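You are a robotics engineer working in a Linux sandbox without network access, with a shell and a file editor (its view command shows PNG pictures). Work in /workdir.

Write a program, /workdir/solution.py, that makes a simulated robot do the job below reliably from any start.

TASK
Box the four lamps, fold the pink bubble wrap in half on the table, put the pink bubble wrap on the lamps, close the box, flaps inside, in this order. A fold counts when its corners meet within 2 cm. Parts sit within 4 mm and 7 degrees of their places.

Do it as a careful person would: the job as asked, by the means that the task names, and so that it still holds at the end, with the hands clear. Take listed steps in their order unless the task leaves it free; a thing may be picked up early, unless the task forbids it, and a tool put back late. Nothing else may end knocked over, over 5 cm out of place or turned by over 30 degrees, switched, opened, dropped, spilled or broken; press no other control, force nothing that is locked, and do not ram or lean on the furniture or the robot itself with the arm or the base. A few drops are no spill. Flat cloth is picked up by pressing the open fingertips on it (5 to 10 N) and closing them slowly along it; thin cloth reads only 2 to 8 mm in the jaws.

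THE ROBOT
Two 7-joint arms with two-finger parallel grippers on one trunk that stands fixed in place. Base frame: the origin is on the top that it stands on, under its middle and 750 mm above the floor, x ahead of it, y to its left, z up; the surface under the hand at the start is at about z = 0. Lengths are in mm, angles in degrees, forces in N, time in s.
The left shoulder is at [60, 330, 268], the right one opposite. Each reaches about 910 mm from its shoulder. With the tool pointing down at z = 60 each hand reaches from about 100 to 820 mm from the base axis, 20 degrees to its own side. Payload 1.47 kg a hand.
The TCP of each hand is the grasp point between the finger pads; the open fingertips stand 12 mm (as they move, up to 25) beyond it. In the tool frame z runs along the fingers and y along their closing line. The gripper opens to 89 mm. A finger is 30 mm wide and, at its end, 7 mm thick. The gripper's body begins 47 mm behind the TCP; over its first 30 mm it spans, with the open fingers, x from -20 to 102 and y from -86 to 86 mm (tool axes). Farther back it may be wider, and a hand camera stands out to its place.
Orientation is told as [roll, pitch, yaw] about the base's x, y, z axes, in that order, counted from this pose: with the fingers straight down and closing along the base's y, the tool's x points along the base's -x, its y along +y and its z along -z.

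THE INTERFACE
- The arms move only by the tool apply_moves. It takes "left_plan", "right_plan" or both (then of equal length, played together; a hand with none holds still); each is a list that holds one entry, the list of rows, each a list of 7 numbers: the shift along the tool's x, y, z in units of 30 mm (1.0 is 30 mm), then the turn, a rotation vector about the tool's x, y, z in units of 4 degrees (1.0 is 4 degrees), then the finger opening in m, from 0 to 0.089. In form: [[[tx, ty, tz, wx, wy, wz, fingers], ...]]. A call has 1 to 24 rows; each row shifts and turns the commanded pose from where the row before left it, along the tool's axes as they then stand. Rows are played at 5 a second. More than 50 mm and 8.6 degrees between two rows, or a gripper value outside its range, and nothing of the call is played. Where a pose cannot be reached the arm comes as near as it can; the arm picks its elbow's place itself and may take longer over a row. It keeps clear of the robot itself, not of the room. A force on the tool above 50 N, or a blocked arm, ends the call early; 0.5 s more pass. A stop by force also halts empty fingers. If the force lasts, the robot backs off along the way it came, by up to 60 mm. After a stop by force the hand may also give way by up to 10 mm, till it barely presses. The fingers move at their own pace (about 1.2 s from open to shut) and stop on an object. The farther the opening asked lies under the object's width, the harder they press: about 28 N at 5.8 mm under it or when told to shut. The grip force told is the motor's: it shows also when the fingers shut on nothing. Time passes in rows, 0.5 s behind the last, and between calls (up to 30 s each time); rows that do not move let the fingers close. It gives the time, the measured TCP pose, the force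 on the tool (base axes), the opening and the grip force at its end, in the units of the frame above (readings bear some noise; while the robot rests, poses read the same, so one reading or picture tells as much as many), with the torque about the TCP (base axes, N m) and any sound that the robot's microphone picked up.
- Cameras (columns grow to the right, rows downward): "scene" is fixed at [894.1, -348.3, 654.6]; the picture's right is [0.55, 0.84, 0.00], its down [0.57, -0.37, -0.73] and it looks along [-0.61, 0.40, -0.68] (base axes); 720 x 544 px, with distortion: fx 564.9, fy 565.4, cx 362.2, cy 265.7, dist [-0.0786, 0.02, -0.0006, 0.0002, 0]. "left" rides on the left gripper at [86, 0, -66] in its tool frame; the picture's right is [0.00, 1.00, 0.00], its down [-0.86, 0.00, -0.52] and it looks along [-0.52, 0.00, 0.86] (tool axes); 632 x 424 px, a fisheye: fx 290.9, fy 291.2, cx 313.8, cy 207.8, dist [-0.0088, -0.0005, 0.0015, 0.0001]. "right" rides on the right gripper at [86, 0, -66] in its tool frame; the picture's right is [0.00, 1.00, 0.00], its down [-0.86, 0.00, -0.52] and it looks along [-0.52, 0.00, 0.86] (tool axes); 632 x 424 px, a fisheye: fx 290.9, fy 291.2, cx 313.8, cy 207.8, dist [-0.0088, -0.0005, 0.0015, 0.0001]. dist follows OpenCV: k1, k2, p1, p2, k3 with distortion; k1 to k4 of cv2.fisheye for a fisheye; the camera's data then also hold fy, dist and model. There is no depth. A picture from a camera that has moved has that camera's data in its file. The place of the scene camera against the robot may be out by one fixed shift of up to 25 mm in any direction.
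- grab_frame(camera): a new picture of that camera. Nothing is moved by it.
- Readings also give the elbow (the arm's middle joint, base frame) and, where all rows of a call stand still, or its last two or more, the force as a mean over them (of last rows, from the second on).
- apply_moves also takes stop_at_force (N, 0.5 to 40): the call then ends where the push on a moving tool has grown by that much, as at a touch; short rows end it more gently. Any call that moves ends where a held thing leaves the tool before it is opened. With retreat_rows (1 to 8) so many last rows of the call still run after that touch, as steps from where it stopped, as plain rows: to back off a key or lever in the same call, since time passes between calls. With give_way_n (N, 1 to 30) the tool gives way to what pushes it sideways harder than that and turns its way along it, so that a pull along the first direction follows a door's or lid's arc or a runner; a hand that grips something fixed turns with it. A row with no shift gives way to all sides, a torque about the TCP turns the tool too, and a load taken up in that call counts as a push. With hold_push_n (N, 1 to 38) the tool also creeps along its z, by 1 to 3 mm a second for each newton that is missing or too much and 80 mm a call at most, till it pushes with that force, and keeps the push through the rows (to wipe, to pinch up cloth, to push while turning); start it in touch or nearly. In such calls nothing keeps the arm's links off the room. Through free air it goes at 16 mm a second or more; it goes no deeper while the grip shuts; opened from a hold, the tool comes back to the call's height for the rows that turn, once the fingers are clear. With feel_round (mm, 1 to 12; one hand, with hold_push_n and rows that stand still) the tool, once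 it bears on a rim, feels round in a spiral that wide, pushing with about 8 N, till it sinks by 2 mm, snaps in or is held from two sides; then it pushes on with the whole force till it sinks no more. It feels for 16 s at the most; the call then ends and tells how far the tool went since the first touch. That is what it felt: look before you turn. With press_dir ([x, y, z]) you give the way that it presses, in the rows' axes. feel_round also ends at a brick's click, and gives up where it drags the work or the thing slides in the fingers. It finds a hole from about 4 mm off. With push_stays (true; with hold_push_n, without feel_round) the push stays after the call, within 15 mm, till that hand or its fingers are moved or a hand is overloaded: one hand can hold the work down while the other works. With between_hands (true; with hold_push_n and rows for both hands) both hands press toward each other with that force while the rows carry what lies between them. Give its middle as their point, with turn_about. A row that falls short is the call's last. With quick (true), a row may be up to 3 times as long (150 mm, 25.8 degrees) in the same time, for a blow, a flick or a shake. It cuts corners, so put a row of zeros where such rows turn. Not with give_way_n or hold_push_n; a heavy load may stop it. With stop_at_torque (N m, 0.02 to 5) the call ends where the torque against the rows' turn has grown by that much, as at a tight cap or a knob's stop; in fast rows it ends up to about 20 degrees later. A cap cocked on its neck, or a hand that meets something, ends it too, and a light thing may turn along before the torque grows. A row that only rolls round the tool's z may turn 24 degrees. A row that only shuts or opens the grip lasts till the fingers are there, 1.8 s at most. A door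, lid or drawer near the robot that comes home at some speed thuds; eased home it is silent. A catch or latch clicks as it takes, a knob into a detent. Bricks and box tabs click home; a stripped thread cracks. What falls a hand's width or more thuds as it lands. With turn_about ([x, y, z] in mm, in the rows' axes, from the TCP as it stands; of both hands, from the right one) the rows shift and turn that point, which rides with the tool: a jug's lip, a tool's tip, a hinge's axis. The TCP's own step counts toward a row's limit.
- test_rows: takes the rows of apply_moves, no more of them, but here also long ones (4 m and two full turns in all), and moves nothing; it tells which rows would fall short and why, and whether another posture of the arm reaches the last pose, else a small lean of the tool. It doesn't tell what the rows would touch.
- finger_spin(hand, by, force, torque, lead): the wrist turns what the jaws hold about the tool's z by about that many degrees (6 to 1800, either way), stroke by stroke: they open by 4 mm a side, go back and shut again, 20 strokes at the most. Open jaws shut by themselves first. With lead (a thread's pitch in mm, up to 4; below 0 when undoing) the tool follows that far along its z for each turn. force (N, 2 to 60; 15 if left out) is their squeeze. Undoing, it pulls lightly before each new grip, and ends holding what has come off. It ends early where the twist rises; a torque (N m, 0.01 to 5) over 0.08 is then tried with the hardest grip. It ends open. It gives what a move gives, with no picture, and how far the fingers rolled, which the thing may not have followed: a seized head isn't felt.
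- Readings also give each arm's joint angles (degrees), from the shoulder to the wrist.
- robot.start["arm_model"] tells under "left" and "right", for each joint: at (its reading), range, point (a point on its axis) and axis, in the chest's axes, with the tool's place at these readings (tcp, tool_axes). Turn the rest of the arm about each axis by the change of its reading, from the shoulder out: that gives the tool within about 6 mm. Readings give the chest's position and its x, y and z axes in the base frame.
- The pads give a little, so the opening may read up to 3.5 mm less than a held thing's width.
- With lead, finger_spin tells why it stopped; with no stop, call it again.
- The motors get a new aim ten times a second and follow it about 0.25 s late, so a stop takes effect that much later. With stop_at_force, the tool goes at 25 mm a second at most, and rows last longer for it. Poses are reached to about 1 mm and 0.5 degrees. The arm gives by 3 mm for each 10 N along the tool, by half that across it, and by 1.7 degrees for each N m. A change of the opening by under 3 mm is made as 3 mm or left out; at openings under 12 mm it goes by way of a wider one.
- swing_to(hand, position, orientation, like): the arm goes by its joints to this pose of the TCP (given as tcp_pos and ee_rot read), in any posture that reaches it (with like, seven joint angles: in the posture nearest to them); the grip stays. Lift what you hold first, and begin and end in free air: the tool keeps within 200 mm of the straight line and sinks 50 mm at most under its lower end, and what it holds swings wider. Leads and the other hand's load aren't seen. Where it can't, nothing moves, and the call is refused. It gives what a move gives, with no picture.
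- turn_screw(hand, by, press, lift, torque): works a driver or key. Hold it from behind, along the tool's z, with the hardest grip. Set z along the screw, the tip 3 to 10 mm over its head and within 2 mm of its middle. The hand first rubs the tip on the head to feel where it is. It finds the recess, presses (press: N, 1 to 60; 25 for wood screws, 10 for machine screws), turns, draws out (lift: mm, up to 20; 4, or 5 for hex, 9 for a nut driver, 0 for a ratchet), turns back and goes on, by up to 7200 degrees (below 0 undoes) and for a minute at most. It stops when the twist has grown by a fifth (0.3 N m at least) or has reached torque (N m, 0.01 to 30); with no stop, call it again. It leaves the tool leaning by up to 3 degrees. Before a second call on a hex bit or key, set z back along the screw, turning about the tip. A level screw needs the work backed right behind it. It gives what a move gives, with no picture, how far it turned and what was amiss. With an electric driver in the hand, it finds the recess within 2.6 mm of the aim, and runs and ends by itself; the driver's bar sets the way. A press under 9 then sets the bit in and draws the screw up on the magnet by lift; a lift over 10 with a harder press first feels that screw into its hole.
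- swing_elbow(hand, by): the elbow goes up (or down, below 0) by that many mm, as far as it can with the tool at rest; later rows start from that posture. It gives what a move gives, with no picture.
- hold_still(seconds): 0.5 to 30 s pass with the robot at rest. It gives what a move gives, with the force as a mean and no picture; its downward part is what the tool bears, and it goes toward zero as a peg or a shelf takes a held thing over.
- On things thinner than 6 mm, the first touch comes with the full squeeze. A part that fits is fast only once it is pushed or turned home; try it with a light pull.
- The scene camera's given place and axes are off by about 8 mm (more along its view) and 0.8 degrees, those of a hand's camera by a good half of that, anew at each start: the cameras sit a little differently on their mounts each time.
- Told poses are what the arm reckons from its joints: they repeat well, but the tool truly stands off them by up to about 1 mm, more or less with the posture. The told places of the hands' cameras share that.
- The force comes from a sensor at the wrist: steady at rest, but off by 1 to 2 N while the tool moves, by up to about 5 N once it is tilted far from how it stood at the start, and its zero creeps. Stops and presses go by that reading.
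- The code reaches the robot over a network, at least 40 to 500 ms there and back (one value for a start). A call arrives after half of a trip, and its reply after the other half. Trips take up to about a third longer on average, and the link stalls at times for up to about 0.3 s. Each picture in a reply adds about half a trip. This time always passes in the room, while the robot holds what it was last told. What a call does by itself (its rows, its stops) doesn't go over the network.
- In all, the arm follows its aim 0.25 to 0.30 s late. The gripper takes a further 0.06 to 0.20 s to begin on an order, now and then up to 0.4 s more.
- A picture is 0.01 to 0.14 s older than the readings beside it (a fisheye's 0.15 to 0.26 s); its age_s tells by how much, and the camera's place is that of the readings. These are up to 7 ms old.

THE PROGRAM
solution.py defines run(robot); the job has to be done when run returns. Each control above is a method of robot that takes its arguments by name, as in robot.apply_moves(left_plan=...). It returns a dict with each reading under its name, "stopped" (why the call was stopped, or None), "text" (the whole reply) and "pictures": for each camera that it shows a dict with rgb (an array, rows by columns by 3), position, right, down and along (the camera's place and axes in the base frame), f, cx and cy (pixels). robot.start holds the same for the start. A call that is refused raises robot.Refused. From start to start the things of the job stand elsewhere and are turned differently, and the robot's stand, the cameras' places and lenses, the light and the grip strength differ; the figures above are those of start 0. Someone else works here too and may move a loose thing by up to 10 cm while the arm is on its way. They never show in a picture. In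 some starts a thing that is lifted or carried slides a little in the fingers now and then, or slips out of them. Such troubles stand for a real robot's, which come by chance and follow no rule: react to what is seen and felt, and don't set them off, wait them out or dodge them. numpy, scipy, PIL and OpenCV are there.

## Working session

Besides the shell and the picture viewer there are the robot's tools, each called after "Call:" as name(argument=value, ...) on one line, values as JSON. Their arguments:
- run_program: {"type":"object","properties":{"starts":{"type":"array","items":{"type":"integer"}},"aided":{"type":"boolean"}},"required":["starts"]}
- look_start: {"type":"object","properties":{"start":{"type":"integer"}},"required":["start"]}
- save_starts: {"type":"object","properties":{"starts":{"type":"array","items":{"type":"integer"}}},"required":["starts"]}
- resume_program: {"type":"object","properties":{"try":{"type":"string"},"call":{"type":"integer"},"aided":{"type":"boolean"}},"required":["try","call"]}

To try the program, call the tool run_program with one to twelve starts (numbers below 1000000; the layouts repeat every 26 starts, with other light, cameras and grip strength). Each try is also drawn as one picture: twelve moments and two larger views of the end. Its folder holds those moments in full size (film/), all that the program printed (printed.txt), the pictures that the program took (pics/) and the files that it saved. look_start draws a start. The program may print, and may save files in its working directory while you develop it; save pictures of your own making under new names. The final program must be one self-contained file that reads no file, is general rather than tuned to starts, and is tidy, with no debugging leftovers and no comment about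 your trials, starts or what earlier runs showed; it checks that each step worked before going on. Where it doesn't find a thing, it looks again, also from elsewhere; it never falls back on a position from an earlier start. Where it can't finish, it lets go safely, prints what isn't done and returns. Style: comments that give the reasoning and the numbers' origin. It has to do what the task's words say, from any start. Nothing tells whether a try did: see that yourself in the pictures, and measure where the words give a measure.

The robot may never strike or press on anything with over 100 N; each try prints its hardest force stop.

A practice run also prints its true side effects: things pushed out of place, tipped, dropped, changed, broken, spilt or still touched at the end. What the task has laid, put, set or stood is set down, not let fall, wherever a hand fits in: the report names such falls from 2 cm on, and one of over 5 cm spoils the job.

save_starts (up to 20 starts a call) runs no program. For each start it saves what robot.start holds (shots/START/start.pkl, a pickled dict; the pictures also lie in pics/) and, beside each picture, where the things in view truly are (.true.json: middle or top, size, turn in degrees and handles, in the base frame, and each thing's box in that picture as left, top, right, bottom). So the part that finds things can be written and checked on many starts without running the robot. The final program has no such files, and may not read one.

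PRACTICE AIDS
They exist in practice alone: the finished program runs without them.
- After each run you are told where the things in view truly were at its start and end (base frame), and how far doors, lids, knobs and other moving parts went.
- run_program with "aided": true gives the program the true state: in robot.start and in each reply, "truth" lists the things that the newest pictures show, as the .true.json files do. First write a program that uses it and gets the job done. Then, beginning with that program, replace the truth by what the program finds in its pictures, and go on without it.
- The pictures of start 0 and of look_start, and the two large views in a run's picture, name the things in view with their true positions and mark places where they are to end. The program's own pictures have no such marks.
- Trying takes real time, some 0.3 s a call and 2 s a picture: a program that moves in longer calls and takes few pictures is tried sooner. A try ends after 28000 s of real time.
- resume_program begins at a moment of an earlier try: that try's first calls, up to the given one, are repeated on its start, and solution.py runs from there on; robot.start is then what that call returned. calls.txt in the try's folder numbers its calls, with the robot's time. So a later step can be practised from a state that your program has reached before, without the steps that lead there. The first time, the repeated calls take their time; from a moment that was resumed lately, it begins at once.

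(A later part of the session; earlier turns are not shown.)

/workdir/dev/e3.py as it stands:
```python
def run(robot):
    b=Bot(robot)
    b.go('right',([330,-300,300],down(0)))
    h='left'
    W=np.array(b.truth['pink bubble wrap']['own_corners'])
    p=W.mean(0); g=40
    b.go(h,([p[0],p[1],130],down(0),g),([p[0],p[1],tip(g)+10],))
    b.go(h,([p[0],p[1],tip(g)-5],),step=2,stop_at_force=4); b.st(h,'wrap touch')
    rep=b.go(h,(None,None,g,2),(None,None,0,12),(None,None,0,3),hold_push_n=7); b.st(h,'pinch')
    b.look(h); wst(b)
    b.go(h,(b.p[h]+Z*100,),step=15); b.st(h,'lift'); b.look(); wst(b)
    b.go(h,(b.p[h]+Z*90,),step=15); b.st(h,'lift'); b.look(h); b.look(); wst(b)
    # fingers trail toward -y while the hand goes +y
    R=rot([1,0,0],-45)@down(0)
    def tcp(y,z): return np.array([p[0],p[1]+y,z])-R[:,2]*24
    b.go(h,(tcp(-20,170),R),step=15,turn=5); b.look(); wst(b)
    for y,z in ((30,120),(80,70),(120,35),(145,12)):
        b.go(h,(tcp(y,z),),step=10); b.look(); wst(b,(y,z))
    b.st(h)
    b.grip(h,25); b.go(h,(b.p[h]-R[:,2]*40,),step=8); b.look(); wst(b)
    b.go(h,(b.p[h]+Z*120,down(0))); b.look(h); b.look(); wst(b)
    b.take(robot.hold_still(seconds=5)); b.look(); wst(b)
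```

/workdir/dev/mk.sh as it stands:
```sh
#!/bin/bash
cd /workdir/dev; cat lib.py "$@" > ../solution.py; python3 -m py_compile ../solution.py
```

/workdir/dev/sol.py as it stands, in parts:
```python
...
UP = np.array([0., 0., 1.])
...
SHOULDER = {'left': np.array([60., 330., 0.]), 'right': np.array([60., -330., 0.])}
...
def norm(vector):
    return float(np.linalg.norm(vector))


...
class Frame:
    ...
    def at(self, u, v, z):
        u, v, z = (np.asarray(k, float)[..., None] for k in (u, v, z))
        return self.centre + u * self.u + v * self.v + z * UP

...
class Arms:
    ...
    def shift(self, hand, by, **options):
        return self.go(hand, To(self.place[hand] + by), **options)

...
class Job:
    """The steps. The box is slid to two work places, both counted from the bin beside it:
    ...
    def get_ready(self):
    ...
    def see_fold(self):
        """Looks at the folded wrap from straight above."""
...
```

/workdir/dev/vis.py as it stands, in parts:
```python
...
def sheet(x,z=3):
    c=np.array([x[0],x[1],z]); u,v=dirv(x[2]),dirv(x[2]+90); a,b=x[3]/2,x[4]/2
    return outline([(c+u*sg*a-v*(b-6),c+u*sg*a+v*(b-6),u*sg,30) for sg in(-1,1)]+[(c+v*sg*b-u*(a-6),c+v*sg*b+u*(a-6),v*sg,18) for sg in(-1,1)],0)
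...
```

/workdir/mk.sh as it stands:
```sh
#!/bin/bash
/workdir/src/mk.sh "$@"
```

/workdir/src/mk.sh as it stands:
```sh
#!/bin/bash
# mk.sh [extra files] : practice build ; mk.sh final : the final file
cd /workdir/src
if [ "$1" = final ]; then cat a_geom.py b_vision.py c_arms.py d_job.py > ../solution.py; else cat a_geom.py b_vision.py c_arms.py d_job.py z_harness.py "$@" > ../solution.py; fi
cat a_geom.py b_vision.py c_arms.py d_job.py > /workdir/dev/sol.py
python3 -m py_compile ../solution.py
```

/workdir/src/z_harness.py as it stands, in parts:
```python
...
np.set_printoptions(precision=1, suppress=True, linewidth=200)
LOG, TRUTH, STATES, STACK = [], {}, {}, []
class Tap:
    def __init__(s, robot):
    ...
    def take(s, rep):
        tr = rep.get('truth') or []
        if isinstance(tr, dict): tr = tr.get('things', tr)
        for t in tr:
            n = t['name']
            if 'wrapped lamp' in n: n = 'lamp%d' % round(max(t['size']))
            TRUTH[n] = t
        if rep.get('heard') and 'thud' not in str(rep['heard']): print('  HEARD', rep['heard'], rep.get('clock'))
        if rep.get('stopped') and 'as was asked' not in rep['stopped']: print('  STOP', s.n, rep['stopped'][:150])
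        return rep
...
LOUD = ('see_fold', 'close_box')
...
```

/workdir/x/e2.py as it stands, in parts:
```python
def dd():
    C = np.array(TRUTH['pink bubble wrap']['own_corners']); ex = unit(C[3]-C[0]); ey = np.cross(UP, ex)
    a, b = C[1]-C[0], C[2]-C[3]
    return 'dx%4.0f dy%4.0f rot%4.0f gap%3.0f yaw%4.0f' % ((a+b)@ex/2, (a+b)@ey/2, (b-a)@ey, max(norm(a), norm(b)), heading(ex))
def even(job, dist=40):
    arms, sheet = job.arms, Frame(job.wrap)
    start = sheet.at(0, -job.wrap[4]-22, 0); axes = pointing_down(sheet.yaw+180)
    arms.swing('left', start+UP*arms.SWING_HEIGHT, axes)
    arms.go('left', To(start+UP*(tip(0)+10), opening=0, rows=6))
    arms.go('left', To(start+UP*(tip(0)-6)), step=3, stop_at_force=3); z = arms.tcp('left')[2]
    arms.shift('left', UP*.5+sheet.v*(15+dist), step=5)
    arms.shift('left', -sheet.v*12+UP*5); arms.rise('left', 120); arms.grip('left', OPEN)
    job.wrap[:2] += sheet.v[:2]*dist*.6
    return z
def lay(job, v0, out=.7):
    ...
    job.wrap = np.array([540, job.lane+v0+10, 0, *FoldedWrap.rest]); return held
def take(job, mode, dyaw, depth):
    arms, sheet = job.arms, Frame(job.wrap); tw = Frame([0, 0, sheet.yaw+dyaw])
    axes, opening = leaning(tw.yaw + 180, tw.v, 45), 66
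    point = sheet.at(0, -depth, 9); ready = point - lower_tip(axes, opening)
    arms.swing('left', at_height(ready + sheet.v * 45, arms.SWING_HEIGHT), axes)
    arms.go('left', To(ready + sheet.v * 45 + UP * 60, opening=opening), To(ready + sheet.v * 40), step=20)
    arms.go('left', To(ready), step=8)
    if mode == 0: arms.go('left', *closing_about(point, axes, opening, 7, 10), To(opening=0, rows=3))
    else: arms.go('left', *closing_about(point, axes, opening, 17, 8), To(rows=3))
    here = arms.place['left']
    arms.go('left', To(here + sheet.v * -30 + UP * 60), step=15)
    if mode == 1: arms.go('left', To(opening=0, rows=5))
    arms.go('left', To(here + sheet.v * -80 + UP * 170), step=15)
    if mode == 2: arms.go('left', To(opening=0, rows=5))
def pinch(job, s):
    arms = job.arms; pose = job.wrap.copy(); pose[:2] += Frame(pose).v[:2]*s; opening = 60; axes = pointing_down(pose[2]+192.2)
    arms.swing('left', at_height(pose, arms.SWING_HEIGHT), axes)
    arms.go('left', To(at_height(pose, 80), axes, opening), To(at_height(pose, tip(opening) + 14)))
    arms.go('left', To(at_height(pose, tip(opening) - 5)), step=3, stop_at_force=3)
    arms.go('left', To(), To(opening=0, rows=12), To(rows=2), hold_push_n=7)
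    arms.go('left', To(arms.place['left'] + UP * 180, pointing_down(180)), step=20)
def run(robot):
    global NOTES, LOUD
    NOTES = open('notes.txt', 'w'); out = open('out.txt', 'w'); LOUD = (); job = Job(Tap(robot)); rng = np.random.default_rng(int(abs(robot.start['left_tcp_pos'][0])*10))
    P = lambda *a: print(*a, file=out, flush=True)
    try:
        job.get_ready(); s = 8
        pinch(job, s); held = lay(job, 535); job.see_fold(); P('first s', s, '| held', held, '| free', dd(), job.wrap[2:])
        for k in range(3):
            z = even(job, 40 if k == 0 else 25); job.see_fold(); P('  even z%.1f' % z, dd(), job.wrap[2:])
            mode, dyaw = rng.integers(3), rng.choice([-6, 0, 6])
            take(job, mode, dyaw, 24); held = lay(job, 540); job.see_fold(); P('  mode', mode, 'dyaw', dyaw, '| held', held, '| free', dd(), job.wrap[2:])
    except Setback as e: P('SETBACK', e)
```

```bash
cd /workdir/src; python3 - <<'E'
s=open('z_harness.py').read()
s=s.replace("""            TRUTH[n] = t
""","""            old = TRUTH.get(n)
            if old and (n in ('pink bubble wrap', 'mailer box') or n[:4] == 'lamp' and n != 'lamps') and 'left_tcp_pos' in rep:
                d = np.subtract(t['centre'], old['centre']); near = min(norm(np.subtract(rep[h+'_tcp_pos'], c)) for h in SHOULDER for c in (t['centre'], old['centre']))
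                if norm(d) > 3: print(s.n, STACK[-1:], n, old['centre'], '->', t['centre'], 'hand %.0f' % near, np.array(rep['left_tcp_pos']).round(), np.array(rep['right_tcp_pos']).round(), file=TRACE, flush=True)
            TRUTH[n] = t
""").replace("LOG, TRUTH, STATES, STACK = [], {}, {}, []","LOG, TRUTH, STATES, STACK = [], {}, {}, []\nTRACE = open('trace.txt', 'w')")
open('z_harness.py','w').write(s)
s=open('../x/e2.py').read()
a=s.index('def run(robot)')
s=s[:a].replace("def take(job, mode, dyaw, depth):","def take(job, mode, dyaw, depth, du=0):").replace("sheet.at(0, -depth, 9)","sheet.at(du, -depth, 9)").replace("def pinch(job, s):","def pinch(job, s, skew):").replace("pose[2]+192.2","pose[2]+180+skew")
s=s.replace("    arms.shift('left', -sheet.v*12+UP*5)","    z = dd()\n    arms.shift('left', -sheet.v*12+UP*5)")
s+='''def run(robot):
    global NOTES, LOUD
    NOTES = open('notes.txt', 'w'); out = open('out.txt', 'w'); LOUD = (); job = Job(Tap(robot)); rng = np.random.default_rng(int(abs(robot.start['left_tcp_pos'][0])*10))
    P = lambda *a: print(*a, file=out, flush=True)
    try:
        job.get_ready(); s = rng.choice([0, 2])
        pinch(job, s, 12.2); held = lay(job, 535); job.see_fold(); P('first s', s, '| held', held, '| free', dd(), job.wrap[2:])
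        for k in range(5):
            if job.wrap[4] > 135 and k in (0, 3): z = even(job, 35); job.see_fold(); P('  even', z, '|', dd(), job.wrap[2:])
            dyaw, du, o = rng.choice([-26, -13, 0]), rng.choice([-20, 0, 0, 20]), rng.choice([0, .35, .7])
            take(job, 0, dyaw, 24, du); held = lay(job, 540, o); job.see_fold(); P('  dyaw', dyaw, 'du', du, 'out', o, '| held', held, '| free', dd(), job.wrap[2:])
    except Setback as e: P('SETBACK', e)
'''
open('../x/e3.py','w').write(s)
E
./mk.sh ../x/e3.py
```

```text
(no output)
```

Call:
run_program(starts=[9,20,1,8,10,14,15,16], aided=true)

```text
start 9: the program ran to its end; ended at 311 s after 166 calls; force stops 0; side effects: none; picture: runs/047_start9/film.png
truly, at the start (base frame, mm): mailer box middle [296.0, -216.0, 30.0], turned -95.0 degrees; long wrapped lamp middle [280.0, 202.0, 21.0], turned -91.0 degrees; short wrapped lamp middle [310.0, 130.0, 21.0], turned -88.0 degrees; long wrapped lamp middle [307.0, 63.0, 21.0], turned -88.0 degrees; long wrapped lamp middle [345.0, -4.0, 21.0], turned -88.0 degrees; pink bubble wrap middle [540.0, 65.0, 2.0], its own corners [[458.0, 220.0, 2.0], [457.0, -90.0, 3.0], [622.0, -90.0, 2.0], [623.0, 220.0, 2.0]], 100% lying open; table top [350.0, 0.0, 0.0], turned -90.0 degrees; lamps top [296.0, -216.0, 45.0], turned -95.0 degrees; mailer box lid middle [475.0, -233.0, 60.0], turned to 180.9 degrees (shut 0.0, open 180.0); mailer box left flap middle [311.0, -80.0, 58.0], turned to 180.1 degrees (shut 0.0, open 180.0); mailer box tuck flap middle [568.0, -241.0, 74.0], turned to 68.0 degrees (shut 90.0, open 0.0); mailer box right flap middle [286.0, -349.0, 76.0], turned to 152.1 degrees (shut 0.0, open 180.0); white weighing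 tray middle [295.0, 308.0, 13.0], turned -90.0 degrees; green pass sticker middle [350.0, 408.0, 1.0], turned -70.0 degrees; green pass sticker middle [300.0, 405.0, 1.0], turned -80.0 degrees; sticker sheet middle [300.0, 405.0, 0.0], turned -86.0 degrees
truly, at the end (base frame, mm): mailer box middle [499.0, -255.0, 30.0], turned -90.0 degrees; long wrapped lamp middle [280.0, 202.0, 21.0], turned -91.0 degrees; short wrapped lamp middle [310.0, 130.0, 21.0], turned -88.0 degrees; long wrapped lamp middle [307.0, 63.0, 21.0], turned -88.0 degrees; long wrapped lamp middle [345.0, -4.0, 21.0], turned -88.0 degrees; pink bubble wrap middle [537.0, 236.0, 14.0], its own corners [[485.0, 150.0, 2.0], [463.0, 152.0, 7.0], [620.0, 201.0, 7.0], [645.0, 189.0, 2.0]], 51% lying open; table top [350.0, 0.0, 0.0], turned -90.0 degrees; lamps top [499.0, -255.0, 45.0], turned -90.0 degrees; blue bin middle [399.0, -582.0, 65.0], turned -96.0 degrees; marker pen middle [460.0, 420.0, 9.0], turned -70.0 degrees; white weighing tray middle [295.0, 308.0, 13.0], turned -90.0 degrees; mailer box right flap middle [501.0, -388.0, 76.0], turned to 152.2 degrees (shut 0.0, open 180.0); green pass sticker middle [350.0, 408.0, 1.0], turned -70.0 degrees; large bubble wrap sheet middle [411.0, -584.0, 24.0], its own corners [[285.0, -473.0, 43.0], [255.0, -664.0, 37.0], [549.0, -694.0, 39.0], [559.0, -502.0, 39.0]], 89% lying open; small bubble wrap sheet middle [417.0, -584.0, 15.0], its own corners [[281.0, -485.0, 15.0], [265.0, -656.0, 15.0], [553.0, -684.0, 14.0], [570.0, -512.0, 15.0]], 100% lying open; small bubble wrap sheet middle [407.0, -582.0, 10.0], its own corners [[272.0, -481.0, 10.0], [254.0, -652.0, 10.0], [542.0, -683.0, 10.0], [560.0, -512.0, 10.0]], 100% lying open
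truly, parts that move: mailer box lid turns from 0 (shut) to 180 (open) degrees: 180.9 at the start, 180.9 to 181.3 on the way, 181.3 at the end; mailer box left flap turns from 0 (shut) to 180 (open) degrees: 180.1 at the start, 180.1 to 180.2 on the way, 180.2 at the end; mailer box tuck flap turns from 90 (shut) to 0 (open) degrees: 68 at the start, 68 to 68 on the way, 68 at the end; mailer box right flap turns from 0 (shut) to 180 (open) degrees: 152.1 at the start, 152.1 to 152.2 on the way, 152.2 at the end; parcel scale tare button slides from 0 (shut) to 2 (open) mm: -0 at the start, -0 to -0 on the way, -0 at the end; print key slides from 0 (shut) to 3 (open) mm: -0 at the start, -0 to -0 on the way, -0 at the end

start 20: the program ran to its end; ended at 282 s after 158 calls; force stops 0; side effects: none; picture: runs/047_start20/film.png
truly, at the start (base frame, mm): mailer box middle [243.0, -55.0, 30.0], turned -100.0 degrees; long wrapped lamp middle [299.0, 357.0, 21.0], turned -93.0 degrees; short wrapped lamp middle [244.0, 281.0, 21.0], turned -97.0 degrees; long wrapped lamp middle [304.0, 208.0, 21.0], turned -91.0 degrees; long wrapped lamp middle [299.0, 113.0, 21.0], turned -85.0 degrees; pink bubble wrap middle [490.0, 215.0, 2.0], its own corners [[408.0, 370.0, 2.0], [408.0, 60.0, 3.0], [573.0, 60.0, 2.0], [573.0, 370.0, 2.0]], 100% lying open; table top [300.0, 150.0, 0.0], turned -90.0 degrees; lamps top [243.0, -55.0, 45.0], turned -100.0 degrees; mailer box left flap middle [269.0, 80.0, 58.0], turned to 180.1 degrees (shut 0.0, open 180.0); mailer box lid middle [421.0, -85.0, 60.0], turned to 180.9 degrees (shut 0.0, open 180.0); mailer box tuck flap middle [513.0, -101.0, 74.0], turned to 68.0 degrees (shut 90.0, open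 0.0); marker pen middle [410.0, 570.0, 9.0], turned -70.0 degrees; green pass sticker middle [300.0, 558.0, 1.0], turned -70.0 degrees; white weighing tray middle [245.0, 458.0, 13.0], turned -90.0 degrees; green pass sticker middle [250.0, 555.0, 1.0], turned -80.0 degrees; sticker sheet middle [250.0, 555.0, 0.0], turned -86.0 degrees
truly, at the end (base frame, mm): mailer box middle [500.0, -114.0, 30.0], turned -90.0 degrees; long wrapped lamp middle [299.0, 357.0, 21.0], turned -93.0 degrees; short wrapped lamp middle [244.0, 281.0, 21.0], turned -97.0 degrees; long wrapped lamp middle [304.0, 208.0, 21.0], turned -91.0 degrees; long wrapped lamp middle [299.0, 113.0, 21.0], turned -85.0 degrees; pink bubble wrap middle [549.0, 384.0, 15.0], its own corners [[484.0, 313.0, 2.0], [474.0, 300.0, 4.0], [635.0, 336.0, 7.0], [648.0, 331.0, 2.0]], 49% lying open; table top [300.0, 150.0, 0.0], turned -90.0 degrees; lamps top [500.0, -114.0, 45.0], turned -90.0 degrees; blue bin middle [349.0, -432.0, 65.0], turned -96.0 degrees; marker pen middle [410.0, 570.0, 9.0], turned -70.0 degrees; large bubble wrap sheet middle [361.0, -434.0, 24.0], its own corners [[235.0, -323.0, 43.0], [206.0, -514.0, 37.0], [499.0, -544.0, 39.0], [509.0, -352.0, 39.0]], 89% lying open; small bubble wrap sheet middle [367.0, -434.0, 15.0], its own corners [[231.0, -335.0, 15.0], [215.0, -506.0, 15.0], [503.0, -534.0, 14.0], [520.0, -362.0, 15.0]], 100% lying open; small bubble wrap sheet middle [357.0, -432.0, 10.0], its own corners [[222.0, -331.0, 10.0], [204.0, -502.0, 10.0], [492.0, -533.0, 10.0], [510.0, -362.0, 10.0]], 100% lying open; small bubble wrap sheet middle [349.0, -433.0, 5.0], its own corners [[212.0, -335.0, 5.0], [197.0, -506.0, 6.0], [486.0, -532.0, 5.0], [501.0, -361.0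, 5.0]], 100% lying open; white weighing tray middle [245.0, 458.0, 13.0], turned -90.0 degrees; packing card middle [530.0, 620.0, 1.0], turned -2.0 degrees
truly, parts that move: mailer box left flap turns from 0 (shut) to 180 (open) degrees: 180.1 at the start, 180.1 to 180.2 on the way, 180.2 at the end; mailer box lid turns from 0 (shut) to 180 (open) degrees: 180.9 at the start, 180.9 to 181.2 on the way, 181.2 at the end; mailer box tuck flap turns from 90 (shut) to 0 (open) degrees: 68 at the start, 68 to 68 on the way, 68 at the end; parcel scale tare button slides from 0 (shut) to 2 (open) mm: -0 at the start, -0 to -0 on the way, -0 at the end; mailer box right flap turns from 0 (shut) to 180 (open) degrees: 152.1 at the start, 152.1 to 152.2 on the way, 152.2 at the end; print key slides from 0 (shut) to 3 (open) mm: -0 at the start, -0 to -0 on the way, -0 at the end

start 1: the program ran to its end; ended at 322 s after 161 calls; force stops 0; side effects: none; picture: runs/047_start1/film.png
truly, at the start (base frame, mm): mailer box middle [389.0, -263.0, 30.0], turned -8.0 degrees; long wrapped lamp middle [263.0, 154.0, 21.0], turned -87.0 degrees; short wrapped lamp middle [336.0, 76.0, 21.0], turned -94.0 degrees; long wrapped lamp middle [262.0, 11.0, 21.0], turned -88.0 degrees; long wrapped lamp middle [237.0, -84.0, 21.0], turned -83.0 degrees; pink bubble wrap middle [540.0, 15.0, 2.0], its own corners [[458.0, 170.0, 2.0], [457.0, -140.0, 3.0], [622.0, -140.0, 2.0], [623.0, 170.0, 2.0]], 100% lying open; lamps top [389.0, -263.0, 45.0], turned -8.0 degrees; mailer box right flap middle [521.0, -279.0, 76.0], turned to 152.1 degrees (shut 0.0, open 180.0); mailer box lid middle [415.0, -85.0, 60.0], turned to 180.9 degrees (shut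 0.0, open 180.0); mailer box left flap middle [254.0, -241.0, 58.0], turned to 180.1 degrees (shut 0.0, open 180.0); mailer box tuck flap middle [428.0, 8.0, 74.0], turned to 68.0 degrees (shut 90.0, open 0.0); white weighing tray middle [295.0, 258.0, 13.0], turned -90.0 degrees; green pass sticker middle [350.0, 358.0, 1.0], turned -70.0 degrees; green pass sticker middle [300.0, 355.0, 1.0], turned -80.0 degrees; sticker sheet middle [300.0, 355.0, 0.0], turned -86.0 degrees; marker pen middle [460.0, 370.0, 9.0], turned -70.0 degrees
truly, at the end (base frame, mm): mailer box middle [500.0, -306.0, 30.0], turned -90.0 degrees; long wrapped lamp middle [263.0, 154.0, 21.0], turned -87.0 degrees; short wrapped lamp middle [336.0, 76.0, 21.0], turned -94.0 degrees; long wrapped lamp middle [262.0, 11.0, 21.0], turned -88.0 degrees; long wrapped lamp middle [237.0, -84.0, 21.0], turned -83.0 degrees; pink bubble wrap middle [551.0, 184.0, 14.0], its own corners [[487.0, 109.0, 2.0], [464.0, 110.0, 6.0], [627.0, 135.0, 7.0], [651.0, 122.0, 2.0]], 50% lying open; table top [350.0, -50.0, 0.0], turned -90.0 degrees; lamps top [500.0, -306.0, 45.0], turned -90.0 degrees; marker pen middle [460.0, 370.0, 9.0], turned -70.0 degrees; white weighing tray middle [295.0, 258.0, 13.0], turned -90.0 degrees; mailer box right flap middle [502.0, -439.0, 76.0], turned to 152.2 degrees (shut 0.0, open 180.0); blue bin middle [399.0, -632.0, 65.0], turned -96.0 degrees; green pass sticker middle [350.0, 358.0, 1.0], turned -70.0 degrees; green pass sticker middle [300.0, 355.0, 1.0], turned -80.0 degrees; sticker sheet middle [300.0, 355.0, 0.0], turned -86.0 degrees; large bubble wrap sheet middle [411.0, -634.0, 24.0], its own corners [[285.0, -523.0, 43.0], [255.0, -714.0, 37.0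], [549.0, -744.0, 39.0], [559.0, -552.0, 39.0]], 89% lying open
truly, parts that move: mailer box right flap turns from 0 (shut) to 180 (open) degrees: 152.1 at the start, 152.1 to 152.2 on the way, 152.2 at the end; mailer box lid turns from 0 (shut) to 180 (open) degrees: 180.9 at the start, 180.9 to 181.3 on the way, 181.3 at the end; mailer box left flap turns from 0 (shut) to 180 (open) degrees: 180.1 at the start, 180.1 to 180.2 on the way, 180.2 at the end; mailer box tuck flap turns from 90 (shut) to 0 (open) degrees: 68 at the start, 68 to 68 on the way, 68 at the end; parcel scale tare button slides from 0 (shut) to 2 (open) mm: -0 at the start, -0 to -0 on the way, -0 at the end; print key slides from 0 (shut) to 3 (open) mm: -0 at the start, -0 to -0 on the way, -0 at the end

start 8: the program crashed; ended at 9 s after 4 calls; force stops 0; side effects: none; picture: runs/047_start8/film.png
truly, at the start (base frame, mm): mailer box middle [388.0, -192.0, 30.0], turned -71.0 degrees; long wrapped lamp middle [364.0, 251.0, 21.0], turned -92.0 degrees; short wrapped lamp middle [319.0, 177.0, 21.0], turned -95.0 degrees; long wrapped lamp middle [295.0, 109.0, 21.0], turned -90.0 degrees; long wrapped lamp middle [304.0, 4.0, 21.0], turned -85.0 degrees; pink bubble wrap middle [540.0, 115.0, 2.0], its own corners [[458.0, 270.0, 2.0], [458.0, -40.0, 3.0], [622.0, -40.0, 2.0], [623.0, 270.0, 2.0]], 100% lying open; table top [350.0, 50.0, 0.0], turned -90.0 degrees; lamps top [388.0, -192.0, 45.0], turned -71.0 degrees; mailer box lid middle [558.0, -134.0, 60.0], turned to 180.9 degrees (shut 0.0, open 180.0); mailer box left flap middle [346.0, -61.0, 58.0], turned to 180.1 degrees (shut 0.0, open 180.0); mailer box tuck flap middle [647.0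, -103.0, 74.0], turned to 68.0 degrees (shut 90.0, open 0.0); mailer box right flap middle [433.0, -317.0, 76.0], turned to 152.1 degrees (shut 0.0, open 180.0); white weighing tray middle [295.0, 358.0, 13.0], turned -90.0 degrees; green pass sticker middle [350.0, 458.0, 1.0], turned -70.0 degrees; marker pen middle [460.0, 470.0, 9.0], turned -70.0 degrees; green pass sticker middle [300.0, 455.0, 1.0], turned -80.0 degrees
truly, at the end (base frame, mm): mailer box middle [388.0, -192.0, 30.0], turned -71.0 degrees; long wrapped lamp middle [364.0, 251.0, 21.0], turned -92.0 degrees; short wrapped lamp middle [319.0, 177.0, 21.0], turned -95.0 degrees; long wrapped lamp middle [295.0, 109.0, 21.0], turned -90.0 degrees; long wrapped lamp middle [304.0, 4.0, 21.0], turned -85.0 degrees; pink bubble wrap middle [540.0, 115.0, 2.0], its own corners [[458.0, 270.0, 2.0], [458.0, -40.0, 3.0], [622.0, -40.0, 2.0], [623.0, 270.0, 2.0]], 100% lying open; table top [350.0, 50.0, 0.0], turned -90.0 degrees; lamps top [388.0, -192.0, 45.0], turned -71.0 degrees; parcel scale tare button middle [238.0, 591.0, 19.0], slid to -0.0 (shut 0.0, open 2.0); parcel scale middle [345.0, 665.0, 9.0], turned -90.0 degrees; green pass sticker middle [250.0, 451.0, 1.0], turned -90.0 degrees; green pass sticker middle [300.0, 455.0, 1.0], turned -80.0 degrees; sticker sheet middle [300.0, 455.0, 0.0], turned -86.0 degrees; green pass sticker middle [350.0, 458.0, 1.0], turned -70.0 degrees; mailer box left flap middle [346.0, -61.0, 58.0], turned to 180.1 degrees (shut 0.0, open 180.0); white weighing tray middle [295.0, 358.0, 13.0], turned -90.0 degrees
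truly, parts that move: mailer box lid turns from 0 (shut) to 180 (open) degrees: 180.9 at the start, 180.9 to 180.9 on the way, 180.9 at the end; mailer box left flap turns from 0 (shut) to 180 (open) degrees: 180.1 at the start, 180.1 to 180.1 on the way, 180.1 at the end; mailer box tuck flap turns from 90 (shut) to 0 (open) degrees: 68 at the start, 68 to 68 on the way, 68 at the end; mailer box right flap turns from 0 (shut) to 180 (open) degrees: 152.1 at the start, 152.1 to 152.1 on the way, 152.1 at the end; parcel scale tare button slides from 0 (shut) to 2 (open) mm: -0 at the start, -0 to -0 on the way, -0 at the end
Traceback (most recent call last):
  File "solution.py", line 1413, in run
    job.get_ready(); s = rng.choice([0, 2])
    ~~~~~~~~~~~~~^^
  File "solution.py", line 1328, in g
    try: r = f(job, *a, **k)
             ~^^^^^^^^^^^^^^
  File "solution.py", line 725, in get_ready
    self.survey()
    ~~~~~~~~~~~^^
  File "solution.py", line 1328, in g
    try: r = f(job, *a, **k)
             ~^^^^^^^^^^^^^^
  File "solution.py", line 746, in survey
    self.box = locate(Box, view)
               ~~~~~~^^^^^^^^^^^
  File "solution.py", line 492, in locate
    fits = [fit(shape, [view], pose) for pose in candidates(shape, view, 4)]
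            ~~~^^^^^^^^^^^^^^^^^^^^^
  File "solution.py", line 453, in fit
    miss = misses(now)
  File "solution.py", line 445, in misses
    ((view.project(shape.outline(values, view.place)[0]) - seen.pixels) * seen.normal).sum(1)
      ~~~~~~~~~~~~~~~~~~~~~~~~~~~~~~~~~~~~~~~~~~~~~~~~~~~^~~~~~~~~~~~~
ValueError: operands could not be broadcast together with shapes (104,2) (156,2)

start 10: the program ran to its end; ended at 264 s after 146 calls; force stops 0; side effects: none; picture: runs/047_start10/film.png
truly, at the start (base frame, mm): mailer box middle [408.0, -187.0, 30.0], turned -18.0 degrees; long wrapped lamp middle [303.0, 254.0, 21.0], turned -94.0 degrees; short wrapped lamp middle [342.0, 181.0, 21.0], turned -93.0 degrees; long wrapped lamp middle [296.0, 109.0, 21.0], turned -88.0 degrees; long wrapped lamp middle [345.0, 22.0, 21.0], turned -93.0 degrees; pink bubble wrap middle [540.0, 115.0, 2.0], its own corners [[458.0, 270.0, 2.0], [458.0, -40.0, 3.0], [622.0, -40.0, 2.0], [623.0, 270.0, 2.0]], 100% lying open; table top [350.0, 50.0, 0.0], turned -90.0 degrees; lamps top [408.0, -187.0, 45.0], turned -18.0 degrees; mailer box left flap middle [279.0, -141.0, 58.0], turned to 180.1 degrees (shut 0.0, open 180.0); mailer box lid middle [465.0, -16.0, 60.0], turned to 180.9 degrees (shut 0.0, open 180.0); mailer box right flap middle [535.0, -227.0, 76.0], turned to 152.1 degrees (shut 0.0, open 180.0); mailer box tuck flap middle [494.0, 73.0, 74.0], turned to 68.0 degrees (shut 90.0, open 0.0); white weighing tray middle [295.0, 358.0, 13.0], turned -90.0 degrees; green pass sticker middle [300.0, 455.0, 1.0], turned -80.0 degrees; sticker sheet middle [300.0, 455.0, 0.0], turned -86.0 degrees; green pass sticker middle [350.0, 458.0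, 1.0], turned -70.0 degrees
truly, at the end (base frame, mm): mailer box middle [499.0, -212.0, 30.0], turned -90.0 degrees; long wrapped lamp middle [303.0, 254.0, 21.0], turned -94.0 degrees; short wrapped lamp middle [342.0, 181.0, 21.0], turned -93.0 degrees; long wrapped lamp middle [296.0, 109.0, 21.0], turned -88.0 degrees; long wrapped lamp middle [345.0, 22.0, 21.0], turned -93.0 degrees; pink bubble wrap middle [551.0, 278.0, 13.0], its own corners [[495.0, 200.0, 2.0], [467.0, 199.0, 6.0], [628.0, 232.0, 9.0], [658.0, 223.0, 2.0]], 52% lying open; table top [350.0, 50.0, 0.0], turned -90.0 degrees; lamps top [499.0, -212.0, 45.0], turned -90.0 degrees; blue bin middle [399.0, -532.0, 65.0], turned -96.0 degrees; marker pen middle [460.0, 470.0, 9.0], turned -70.0 degrees; white weighing tray middle [295.0, 358.0, 13.0], turned -90.0 degrees; large bubble wrap sheet middle [411.0, -534.0, 24.0], its own corners [[285.0, -423.0, 43.0], [255.0, -614.0, 37.0], [549.0, -644.0, 39.0], [559.0, -452.0, 39.0]], 89% lying open; green pass sticker middle [350.0, 458.0, 1.0], turned -70.0 degrees; small bubble wrap sheet middle [417.0, -534.0, 15.0], its own corners [[281.0, -435.0, 15.0], [265.0, -606.0, 15.0], [553.0, -634.0, 14.0], [570.0, -462.0, 15.0]], 100% lying open; small bubble wrap sheet middle [407.0, -532.0, 10.0], its own corners [[272.0, -431.0, 10.0], [254.0, -602.0, 10.0], [542.0, -633.0, 10.0], [560.0, -462.0, 10.0]], 100% lying open; small bubble wrap sheet middle [399.0, -533.0, 5.0], its own corners [[262.0, -435.0, 5.0], [247.0, -606.0, 6.0], [536.0, -632.0, 5.0], [551.0, -461.0, 5.0]], 100% lying open
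truly, parts that move: mailer box left flap turns from 0 (shut) to 180 (open) degrees: 180.1 at the start, 180.1 to 180.2 on the way, 180.2 at the end; mailer box lid turns from 0 (shut) to 180 (open) degrees: 180.9 at the start, 180.9 to 181.3 on the way, 181.3 at the end; mailer box right flap turns from 0 (shut) to 180 (open) degrees: 152.1 at the start, 152.1 to 152.2 on the way, 152.2 at the end; mailer box tuck flap turns from 90 (shut) to 0 (open) degrees: 68 at the start, 68 to 68 on the way, 68 at the end; parcel scale tare button slides from 0 (shut) to 2 (open) mm: -0 at the start, -0 to -0 on the way, -0 at the end; print key slides from 0 (shut) to 3 (open) mm: -0 at the start, -0 to -0 on the way, -0 at the end

start 14: the program ran to its end; ended at 297 s after 158 calls; force stops 0; side effects: none; picture: runs/047_start14/film.png
truly, at the start (base frame, mm): mailer box middle [317.0, -157.0, 30.0], turned -15.0 degrees; long wrapped lamp middle [218.0, 254.0, 21.0], turned -88.0 degrees; short wrapped lamp middle [310.0, 180.0, 21.0], turned -88.0 degrees; long wrapped lamp middle [331.0, 112.0, 21.0], turned -95.0 degrees; long wrapped lamp middle [286.0, 28.0, 21.0], turned -86.0 degrees; pink bubble wrap middle [540.0, 115.0, 2.0], its own corners [[458.0, 270.0, 2.0], [458.0, -40.0, 3.0], [622.0, -40.0, 2.0], [622.0, 270.0, 2.0]], 100% lying open; table top [350.0, 50.0, 0.0], turned -90.0 degrees; lamps top [317.0, -157.0, 45.0], turned -15.0 degrees; mailer box right flap middle [446.0, -188.0, 76.0], turned to 152.1 degrees (shut 0.0, open 180.0); mailer box tuck flap middle [385.0, 107.0, 74.0], turned to 68.0 degrees (shut 90.0, open 0.0); mailer box lid middle [362.0, 17.0, 60.0], turned to 180.9 degrees (shut 0.0, open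 180.0); mailer box left flap middle [185.0, -120.0, 58.0], turned to 180.1 degrees (shut 0.0, open 180.0); white weighing tray middle [295.0, 358.0, 13.0], turned -90.0 degrees; green pass sticker middle [350.0, 459.0, 1.0], turned -70.0 degrees; marker pen middle [460.0, 470.0, 9.0], turned -70.0 degrees; green pass sticker middle [300.0, 455.0, 1.0], turned -80.0 degrees
truly, at the end (base frame, mm): mailer box middle [500.0, -205.0, 30.0], turned -90.0 degrees; long wrapped lamp middle [218.0, 254.0, 21.0], turned -88.0 degrees; short wrapped lamp middle [310.0, 180.0, 21.0], turned -88.0 degrees; long wrapped lamp middle [331.0, 112.0, 21.0], turned -95.0 degrees; long wrapped lamp middle [286.0, 28.0, 21.0], turned -86.0 degrees; pink bubble wrap middle [562.0, 276.0, 14.0], its own corners [[512.0, 188.0, 2.0], [506.0, 181.0, 7.0], [656.0, 250.0, 7.0], [669.0, 239.0, 2.0]], 49% lying open; table top [350.0, 50.0, 0.0], turned -90.0 degrees; lamps top [500.0, -205.0, 45.0], turned -90.0 degrees; blue bin middle [400.0, -532.0, 65.0], turned -96.0 degrees; marker pen middle [460.0, 470.0, 9.0], turned -70.0 degrees; white weighing tray middle [295.0, 358.0, 13.0], turned -90.0 degrees; large bubble wrap sheet middle [411.0, -534.0, 24.0], its own corners [[285.0, -423.0, 43.0], [256.0, -614.0, 37.0], [549.0, -644.0, 39.0], [559.0, -452.0, 39.0]], 89% lying open; green pass sticker middle [350.0, 459.0, 1.0], turned -70.0 degrees; small bubble wrap sheet middle [417.0, -534.0, 15.0], its own corners [[281.0, -435.0, 15.0], [265.0, -606.0, 15.0], [553.0, -633.0, 14.0], [570.0, -462.0, 15.0]], 100% lying open; small bubble wrap sheet middle [407.0, -532.0, 10.0], its own corners [[272.0, -431.0, 10.0], [254.0, -602.0, 10.0], [542.0, -633.0, 10.0], [560.0, -462.0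, 10.0]], 100% lying open; small bubble wrap sheet middle [399.0, -533.0, 5.0], its own corners [[262.0, -435.0, 5.0], [247.0, -606.0, 6.0], [536.0, -632.0, 5.0], [551.0, -460.0, 5.0]], 100% lying open
truly, parts that move: mailer box right flap turns from 0 (shut) to 180 (open) degrees: 152.1 at the start, 152.1 to 152.2 on the way, 152.2 at the end; mailer box tuck flap turns from 90 (shut) to 0 (open) degrees: 68 at the start, 68 to 68 on the way, 68 at the end; mailer box lid turns from 0 (shut) to 180 (open) degrees: 180.9 at the start, 180.9 to 181.3 on the way, 181.3 at the end; mailer box left flap turns from 0 (shut) to 180 (open) degrees: 180.1 at the start, 180.1 to 180.2 on the way, 180.2 at the end; parcel scale tare button slides from 0 (shut) to 2 (open) mm: -0 at the start, -0 to -0 on the way, -0 at the end; print key slides from 0 (shut) to 3 (open) mm: -0 at the start, -0 to -0 on the way, -0 at the end

start 15: the program ran to its end; ended at 293 s after 158 calls; force stops 0; side effects: none; picture: runs/047_start15/film.png
truly, at the start (base frame, mm): mailer box middle [344.0, -232.0, 30.0], turned -17.0 degrees; long wrapped lamp middle [304.0, 208.0, 21.0], turned -90.0 degrees; short wrapped lamp middle [327.0, 140.0, 21.0], turned -89.0 degrees; long wrapped lamp middle [338.0, 63.0, 21.0], turned -87.0 degrees; long wrapped lamp middle [220.0, -49.0, 21.0], turned -73.0 degrees; pink bubble wrap middle [540.0, 65.0, 2.0], its own corners [[458.0, 220.0, 2.0], [457.0, -90.0, 3.0], [622.0, -90.0, 2.0], [623.0, 220.0, 2.0]], 100% lying open; lamps top [344.0, -232.0, 45.0], turned -17.0 degrees; mailer box lid middle [398.0, -61.0, 60.0], turned to 180.9 degrees (shut 0.0, open 180.0); mailer box tuck flap middle [425.0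, 29.0, 74.0], turned to 68.0 degrees (shut 90.0, open 0.0); mailer box right flap middle [471.0, -270.0, 76.0], turned to 152.1 degrees (shut 0.0, open 180.0); mailer box left flap middle [214.0, -189.0, 58.0], turned to 180.1 degrees (shut 0.0, open 180.0); white weighing tray middle [295.0, 308.0, 13.0], turned -90.0 degrees; green pass sticker middle [350.0, 408.0, 1.0], turned -70.0 degrees; green pass sticker middle [300.0, 405.0, 1.0], turned -80.0 degrees; sticker sheet middle [300.0, 405.0, 0.0], turned -86.0 degrees; green pass sticker middle [250.0, 401.0, 1.0], turned -90.0 degrees
truly, at the end (base frame, mm): mailer box middle [498.0, -269.0, 30.0], turned -90.0 degrees; long wrapped lamp middle [304.0, 208.0, 21.0], turned -90.0 degrees; short wrapped lamp middle [327.0, 140.0, 21.0], turned -89.0 degrees; long wrapped lamp middle [338.0, 63.0, 21.0], turned -87.0 degrees; long wrapped lamp middle [220.0, -49.0, 21.0], turned -73.0 degrees; pink bubble wrap middle [547.0, 233.0, 15.0], its own corners [[479.0, 162.0, 2.0], [462.0, 158.0, 6.0], [626.0, 178.0, 7.0], [643.0, 173.0, 2.0]], 49% lying open; table top [350.0, 0.0, 0.0], turned -90.0 degrees; lamps top [498.0, -269.0, 45.0], turned -90.0 degrees; blue bin middle [399.0, -582.0, 65.0], turned -96.0 degrees; marker pen middle [460.0, 420.0, 9.0], turned -70.0 degrees; white weighing tray middle [295.0, 308.0, 13.0], turned -90.0 degrees; mailer box right flap middle [501.0, -401.0, 76.0], turned to 152.2 degrees (shut 0.0, open 180.0); green pass sticker middle [350.0, 408.0, 1.0], turned -70.0 degrees; large bubble wrap sheet middle [411.0, -584.0, 24.0], its own corners [[285.0, -473.0, 43.0], [255.0, -664.0, 37.0], [549.0, -694.0, 39.0], [559.0, -502.0, 39.0]], 89% lying open; small bubble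 wrap sheet middle [417.0, -584.0, 15.0], its own corners [[281.0, -485.0, 15.0], [265.0, -656.0, 15.0], [553.0, -684.0, 14.0], [570.0, -512.0, 15.0]], 100% lying open; small bubble wrap sheet middle [407.0, -582.0, 10.0], its own corners [[272.0, -481.0, 10.0], [254.0, -652.0, 10.0], [542.0, -683.0, 10.0], [560.0, -512.0, 10.0]], 100% lying open
truly, parts that move: mailer box lid turns from 0 (shut) to 180 (open) degrees: 180.9 at the start, 180.9 to 181.4 on the way, 181.4 at the end; mailer box tuck flap turns from 90 (shut) to 0 (open) degrees: 68 at the start, 68 to 68 on the way, 68 at the end; mailer box right flap turns from 0 (shut) to 180 (open) degrees: 152.1 at the start, 152.1 to 152.2 on the way, 152.2 at the end; mailer box left flap turns from 0 (shut) to 180 (open) degrees: 180.1 at the start, 180.1 to 180.2 on the way, 180.2 at the end; parcel scale tare button slides from 0 (shut) to 2 (open) mm: -0 at the start, -0 to -0 on the way, -0 at the end; print key slides from 0 (shut) to 3 (open) mm: -0 at the start, -0 to -0 on the way, -0 at the end

start 16: the program ran to its end; ended at 323 s after 147 calls; force stops 0; side effects: none; picture: runs/047_start16/film.png
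truly, at the start (base frame, mm): mailer box middle [404.0, -272.0, 30.0], turned 26.0 degrees; long wrapped lamp middle [320.0, 158.0, 21.0], turned -83.0 degrees; short wrapped lamp middle [300.0, 71.0, 21.0], turned -90.0 degrees; long wrapped lamp middle [310.0, 10.0, 21.0], turned -88.0 degrees; long wrapped lamp middle [295.0, -81.0, 21.0], turned -73.0 degrees; pink bubble wrap middle [540.0, 15.0, 2.0], its own corners [[458.0, 170.0, 2.0], [457.0, -140.0, 3.0], [622.0, -140.0, 2.0], [623.0, 170.0, 2.0]], 100% lying open; table top [350.0, -50.0, 0.0], turned -90.0 degrees; lamps top [404.0, -272.0, 45.0], turned 26.0 degrees; mailer box right flap middle [522.0, -212.0, 76.0], turned to 152.1 degrees (shut 0.0, open 180.0); mailer box lid middle [325.0, -110.0, 60.0], turned to 180.9 degrees (shut 0.0, open 180.0); mailer box tuck flap middle [284.0, -26.0, 74.0], turned to 68.0 degrees (shut 90.0, open 0.0); white weighing tray middle [295.0, 258.0, 13.0], turned -90.0 degrees; mailer box left flap middle [279.0, -330.0, 58.0], turned to 180.1 degrees (shut 0.0, open 180.0); marker pen middle [460.0, 370.0, 9.0], turned -70.0 degrees; green pass sticker middle [350.0, 358.0, 1.0], turned -70.0 degrees; green pass sticker middle [300.0, 355.0, 1.0], turned -80.0 degrees
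truly, at the end (base frame, mm): mailer box middle [499.0, -305.0, 30.0], turned -90.0 degrees; long wrapped lamp middle [320.0, 158.0, 21.0], turned -83.0 degrees; short wrapped lamp middle [300.0, 71.0, 21.0], turned -90.0 degrees; long wrapped lamp middle [310.0, 10.0, 21.0], turned -88.0 degrees; long wrapped lamp middle [295.0, -81.0, 21.0], turned -73.0 degrees; pink bubble wrap middle [542.0, 186.0, 14.0], its own corners [[466.0, 125.0, 2.0], [453.0, 118.0, 5.0], [617.0, 125.0, 7.0], [630.0, 113.0, 2.0]], 49% lying open; table top [350.0, -50.0, 0.0], turned -90.0 degrees; lamps top [499.0, -305.0, 45.0], turned -90.0 degrees; marker pen middle [460.0, 370.0, 9.0], turned -70.0 degrees; white weighing tray middle [295.0, 258.0, 13.0], turned -90.0 degrees; mailer box right flap middle [501.0, -438.0, 76.0], turned to 152.2 degrees (shut 0.0, open 180.0); blue bin middle [399.0, -632.0, 65.0], turned -96.0 degrees; green pass sticker middle [350.0, 358.0, 1.0], turned -70.0 degrees; green pass sticker middle [300.0, 355.0, 1.0], turned -80.0 degrees; sticker sheet middle [300.0, 355.0, 0.0], turned -86.0 degrees; large bubble wrap sheet middle [411.0, -634.0, 24.0], its own corners [[285.0, -523.0, 43.0], [255.0, -714.0, 37.0], [549.0, -744.0, 39.0], [559.0, -552.0, 39.0]], 89% lying open
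truly, parts that move: mailer box right flap turns from 0 (shut) to 180 (open) degrees: 152.1 at the start, 152.1 to 152.2 on the way, 152.2 at the end; mailer box lid turns from 0 (shut) to 180 (open) degrees: 180.9 at the start, 180.9 to 181.4 on the way, 181.4 at the end; mailer box tuck flap turns from 90 (shut) to 0 (open) degrees: 68 at the start, 68 to 68 on the way, 68 at the end; mailer box left flap turns from 0 (shut) to 180 (open) degrees: 180.1 at the start, 180.1 to 180.2 on the way, 180.2 at the end; parcel scale tare button slides from 0 (shut) to 2 (open) mm: -0 at the start, -0 to -0 on the way, -0 at the end; print key slides from 0 (shut) to 3 (open) mm: -0 at the start, -0 to -0 on the way, -0 at the end
```

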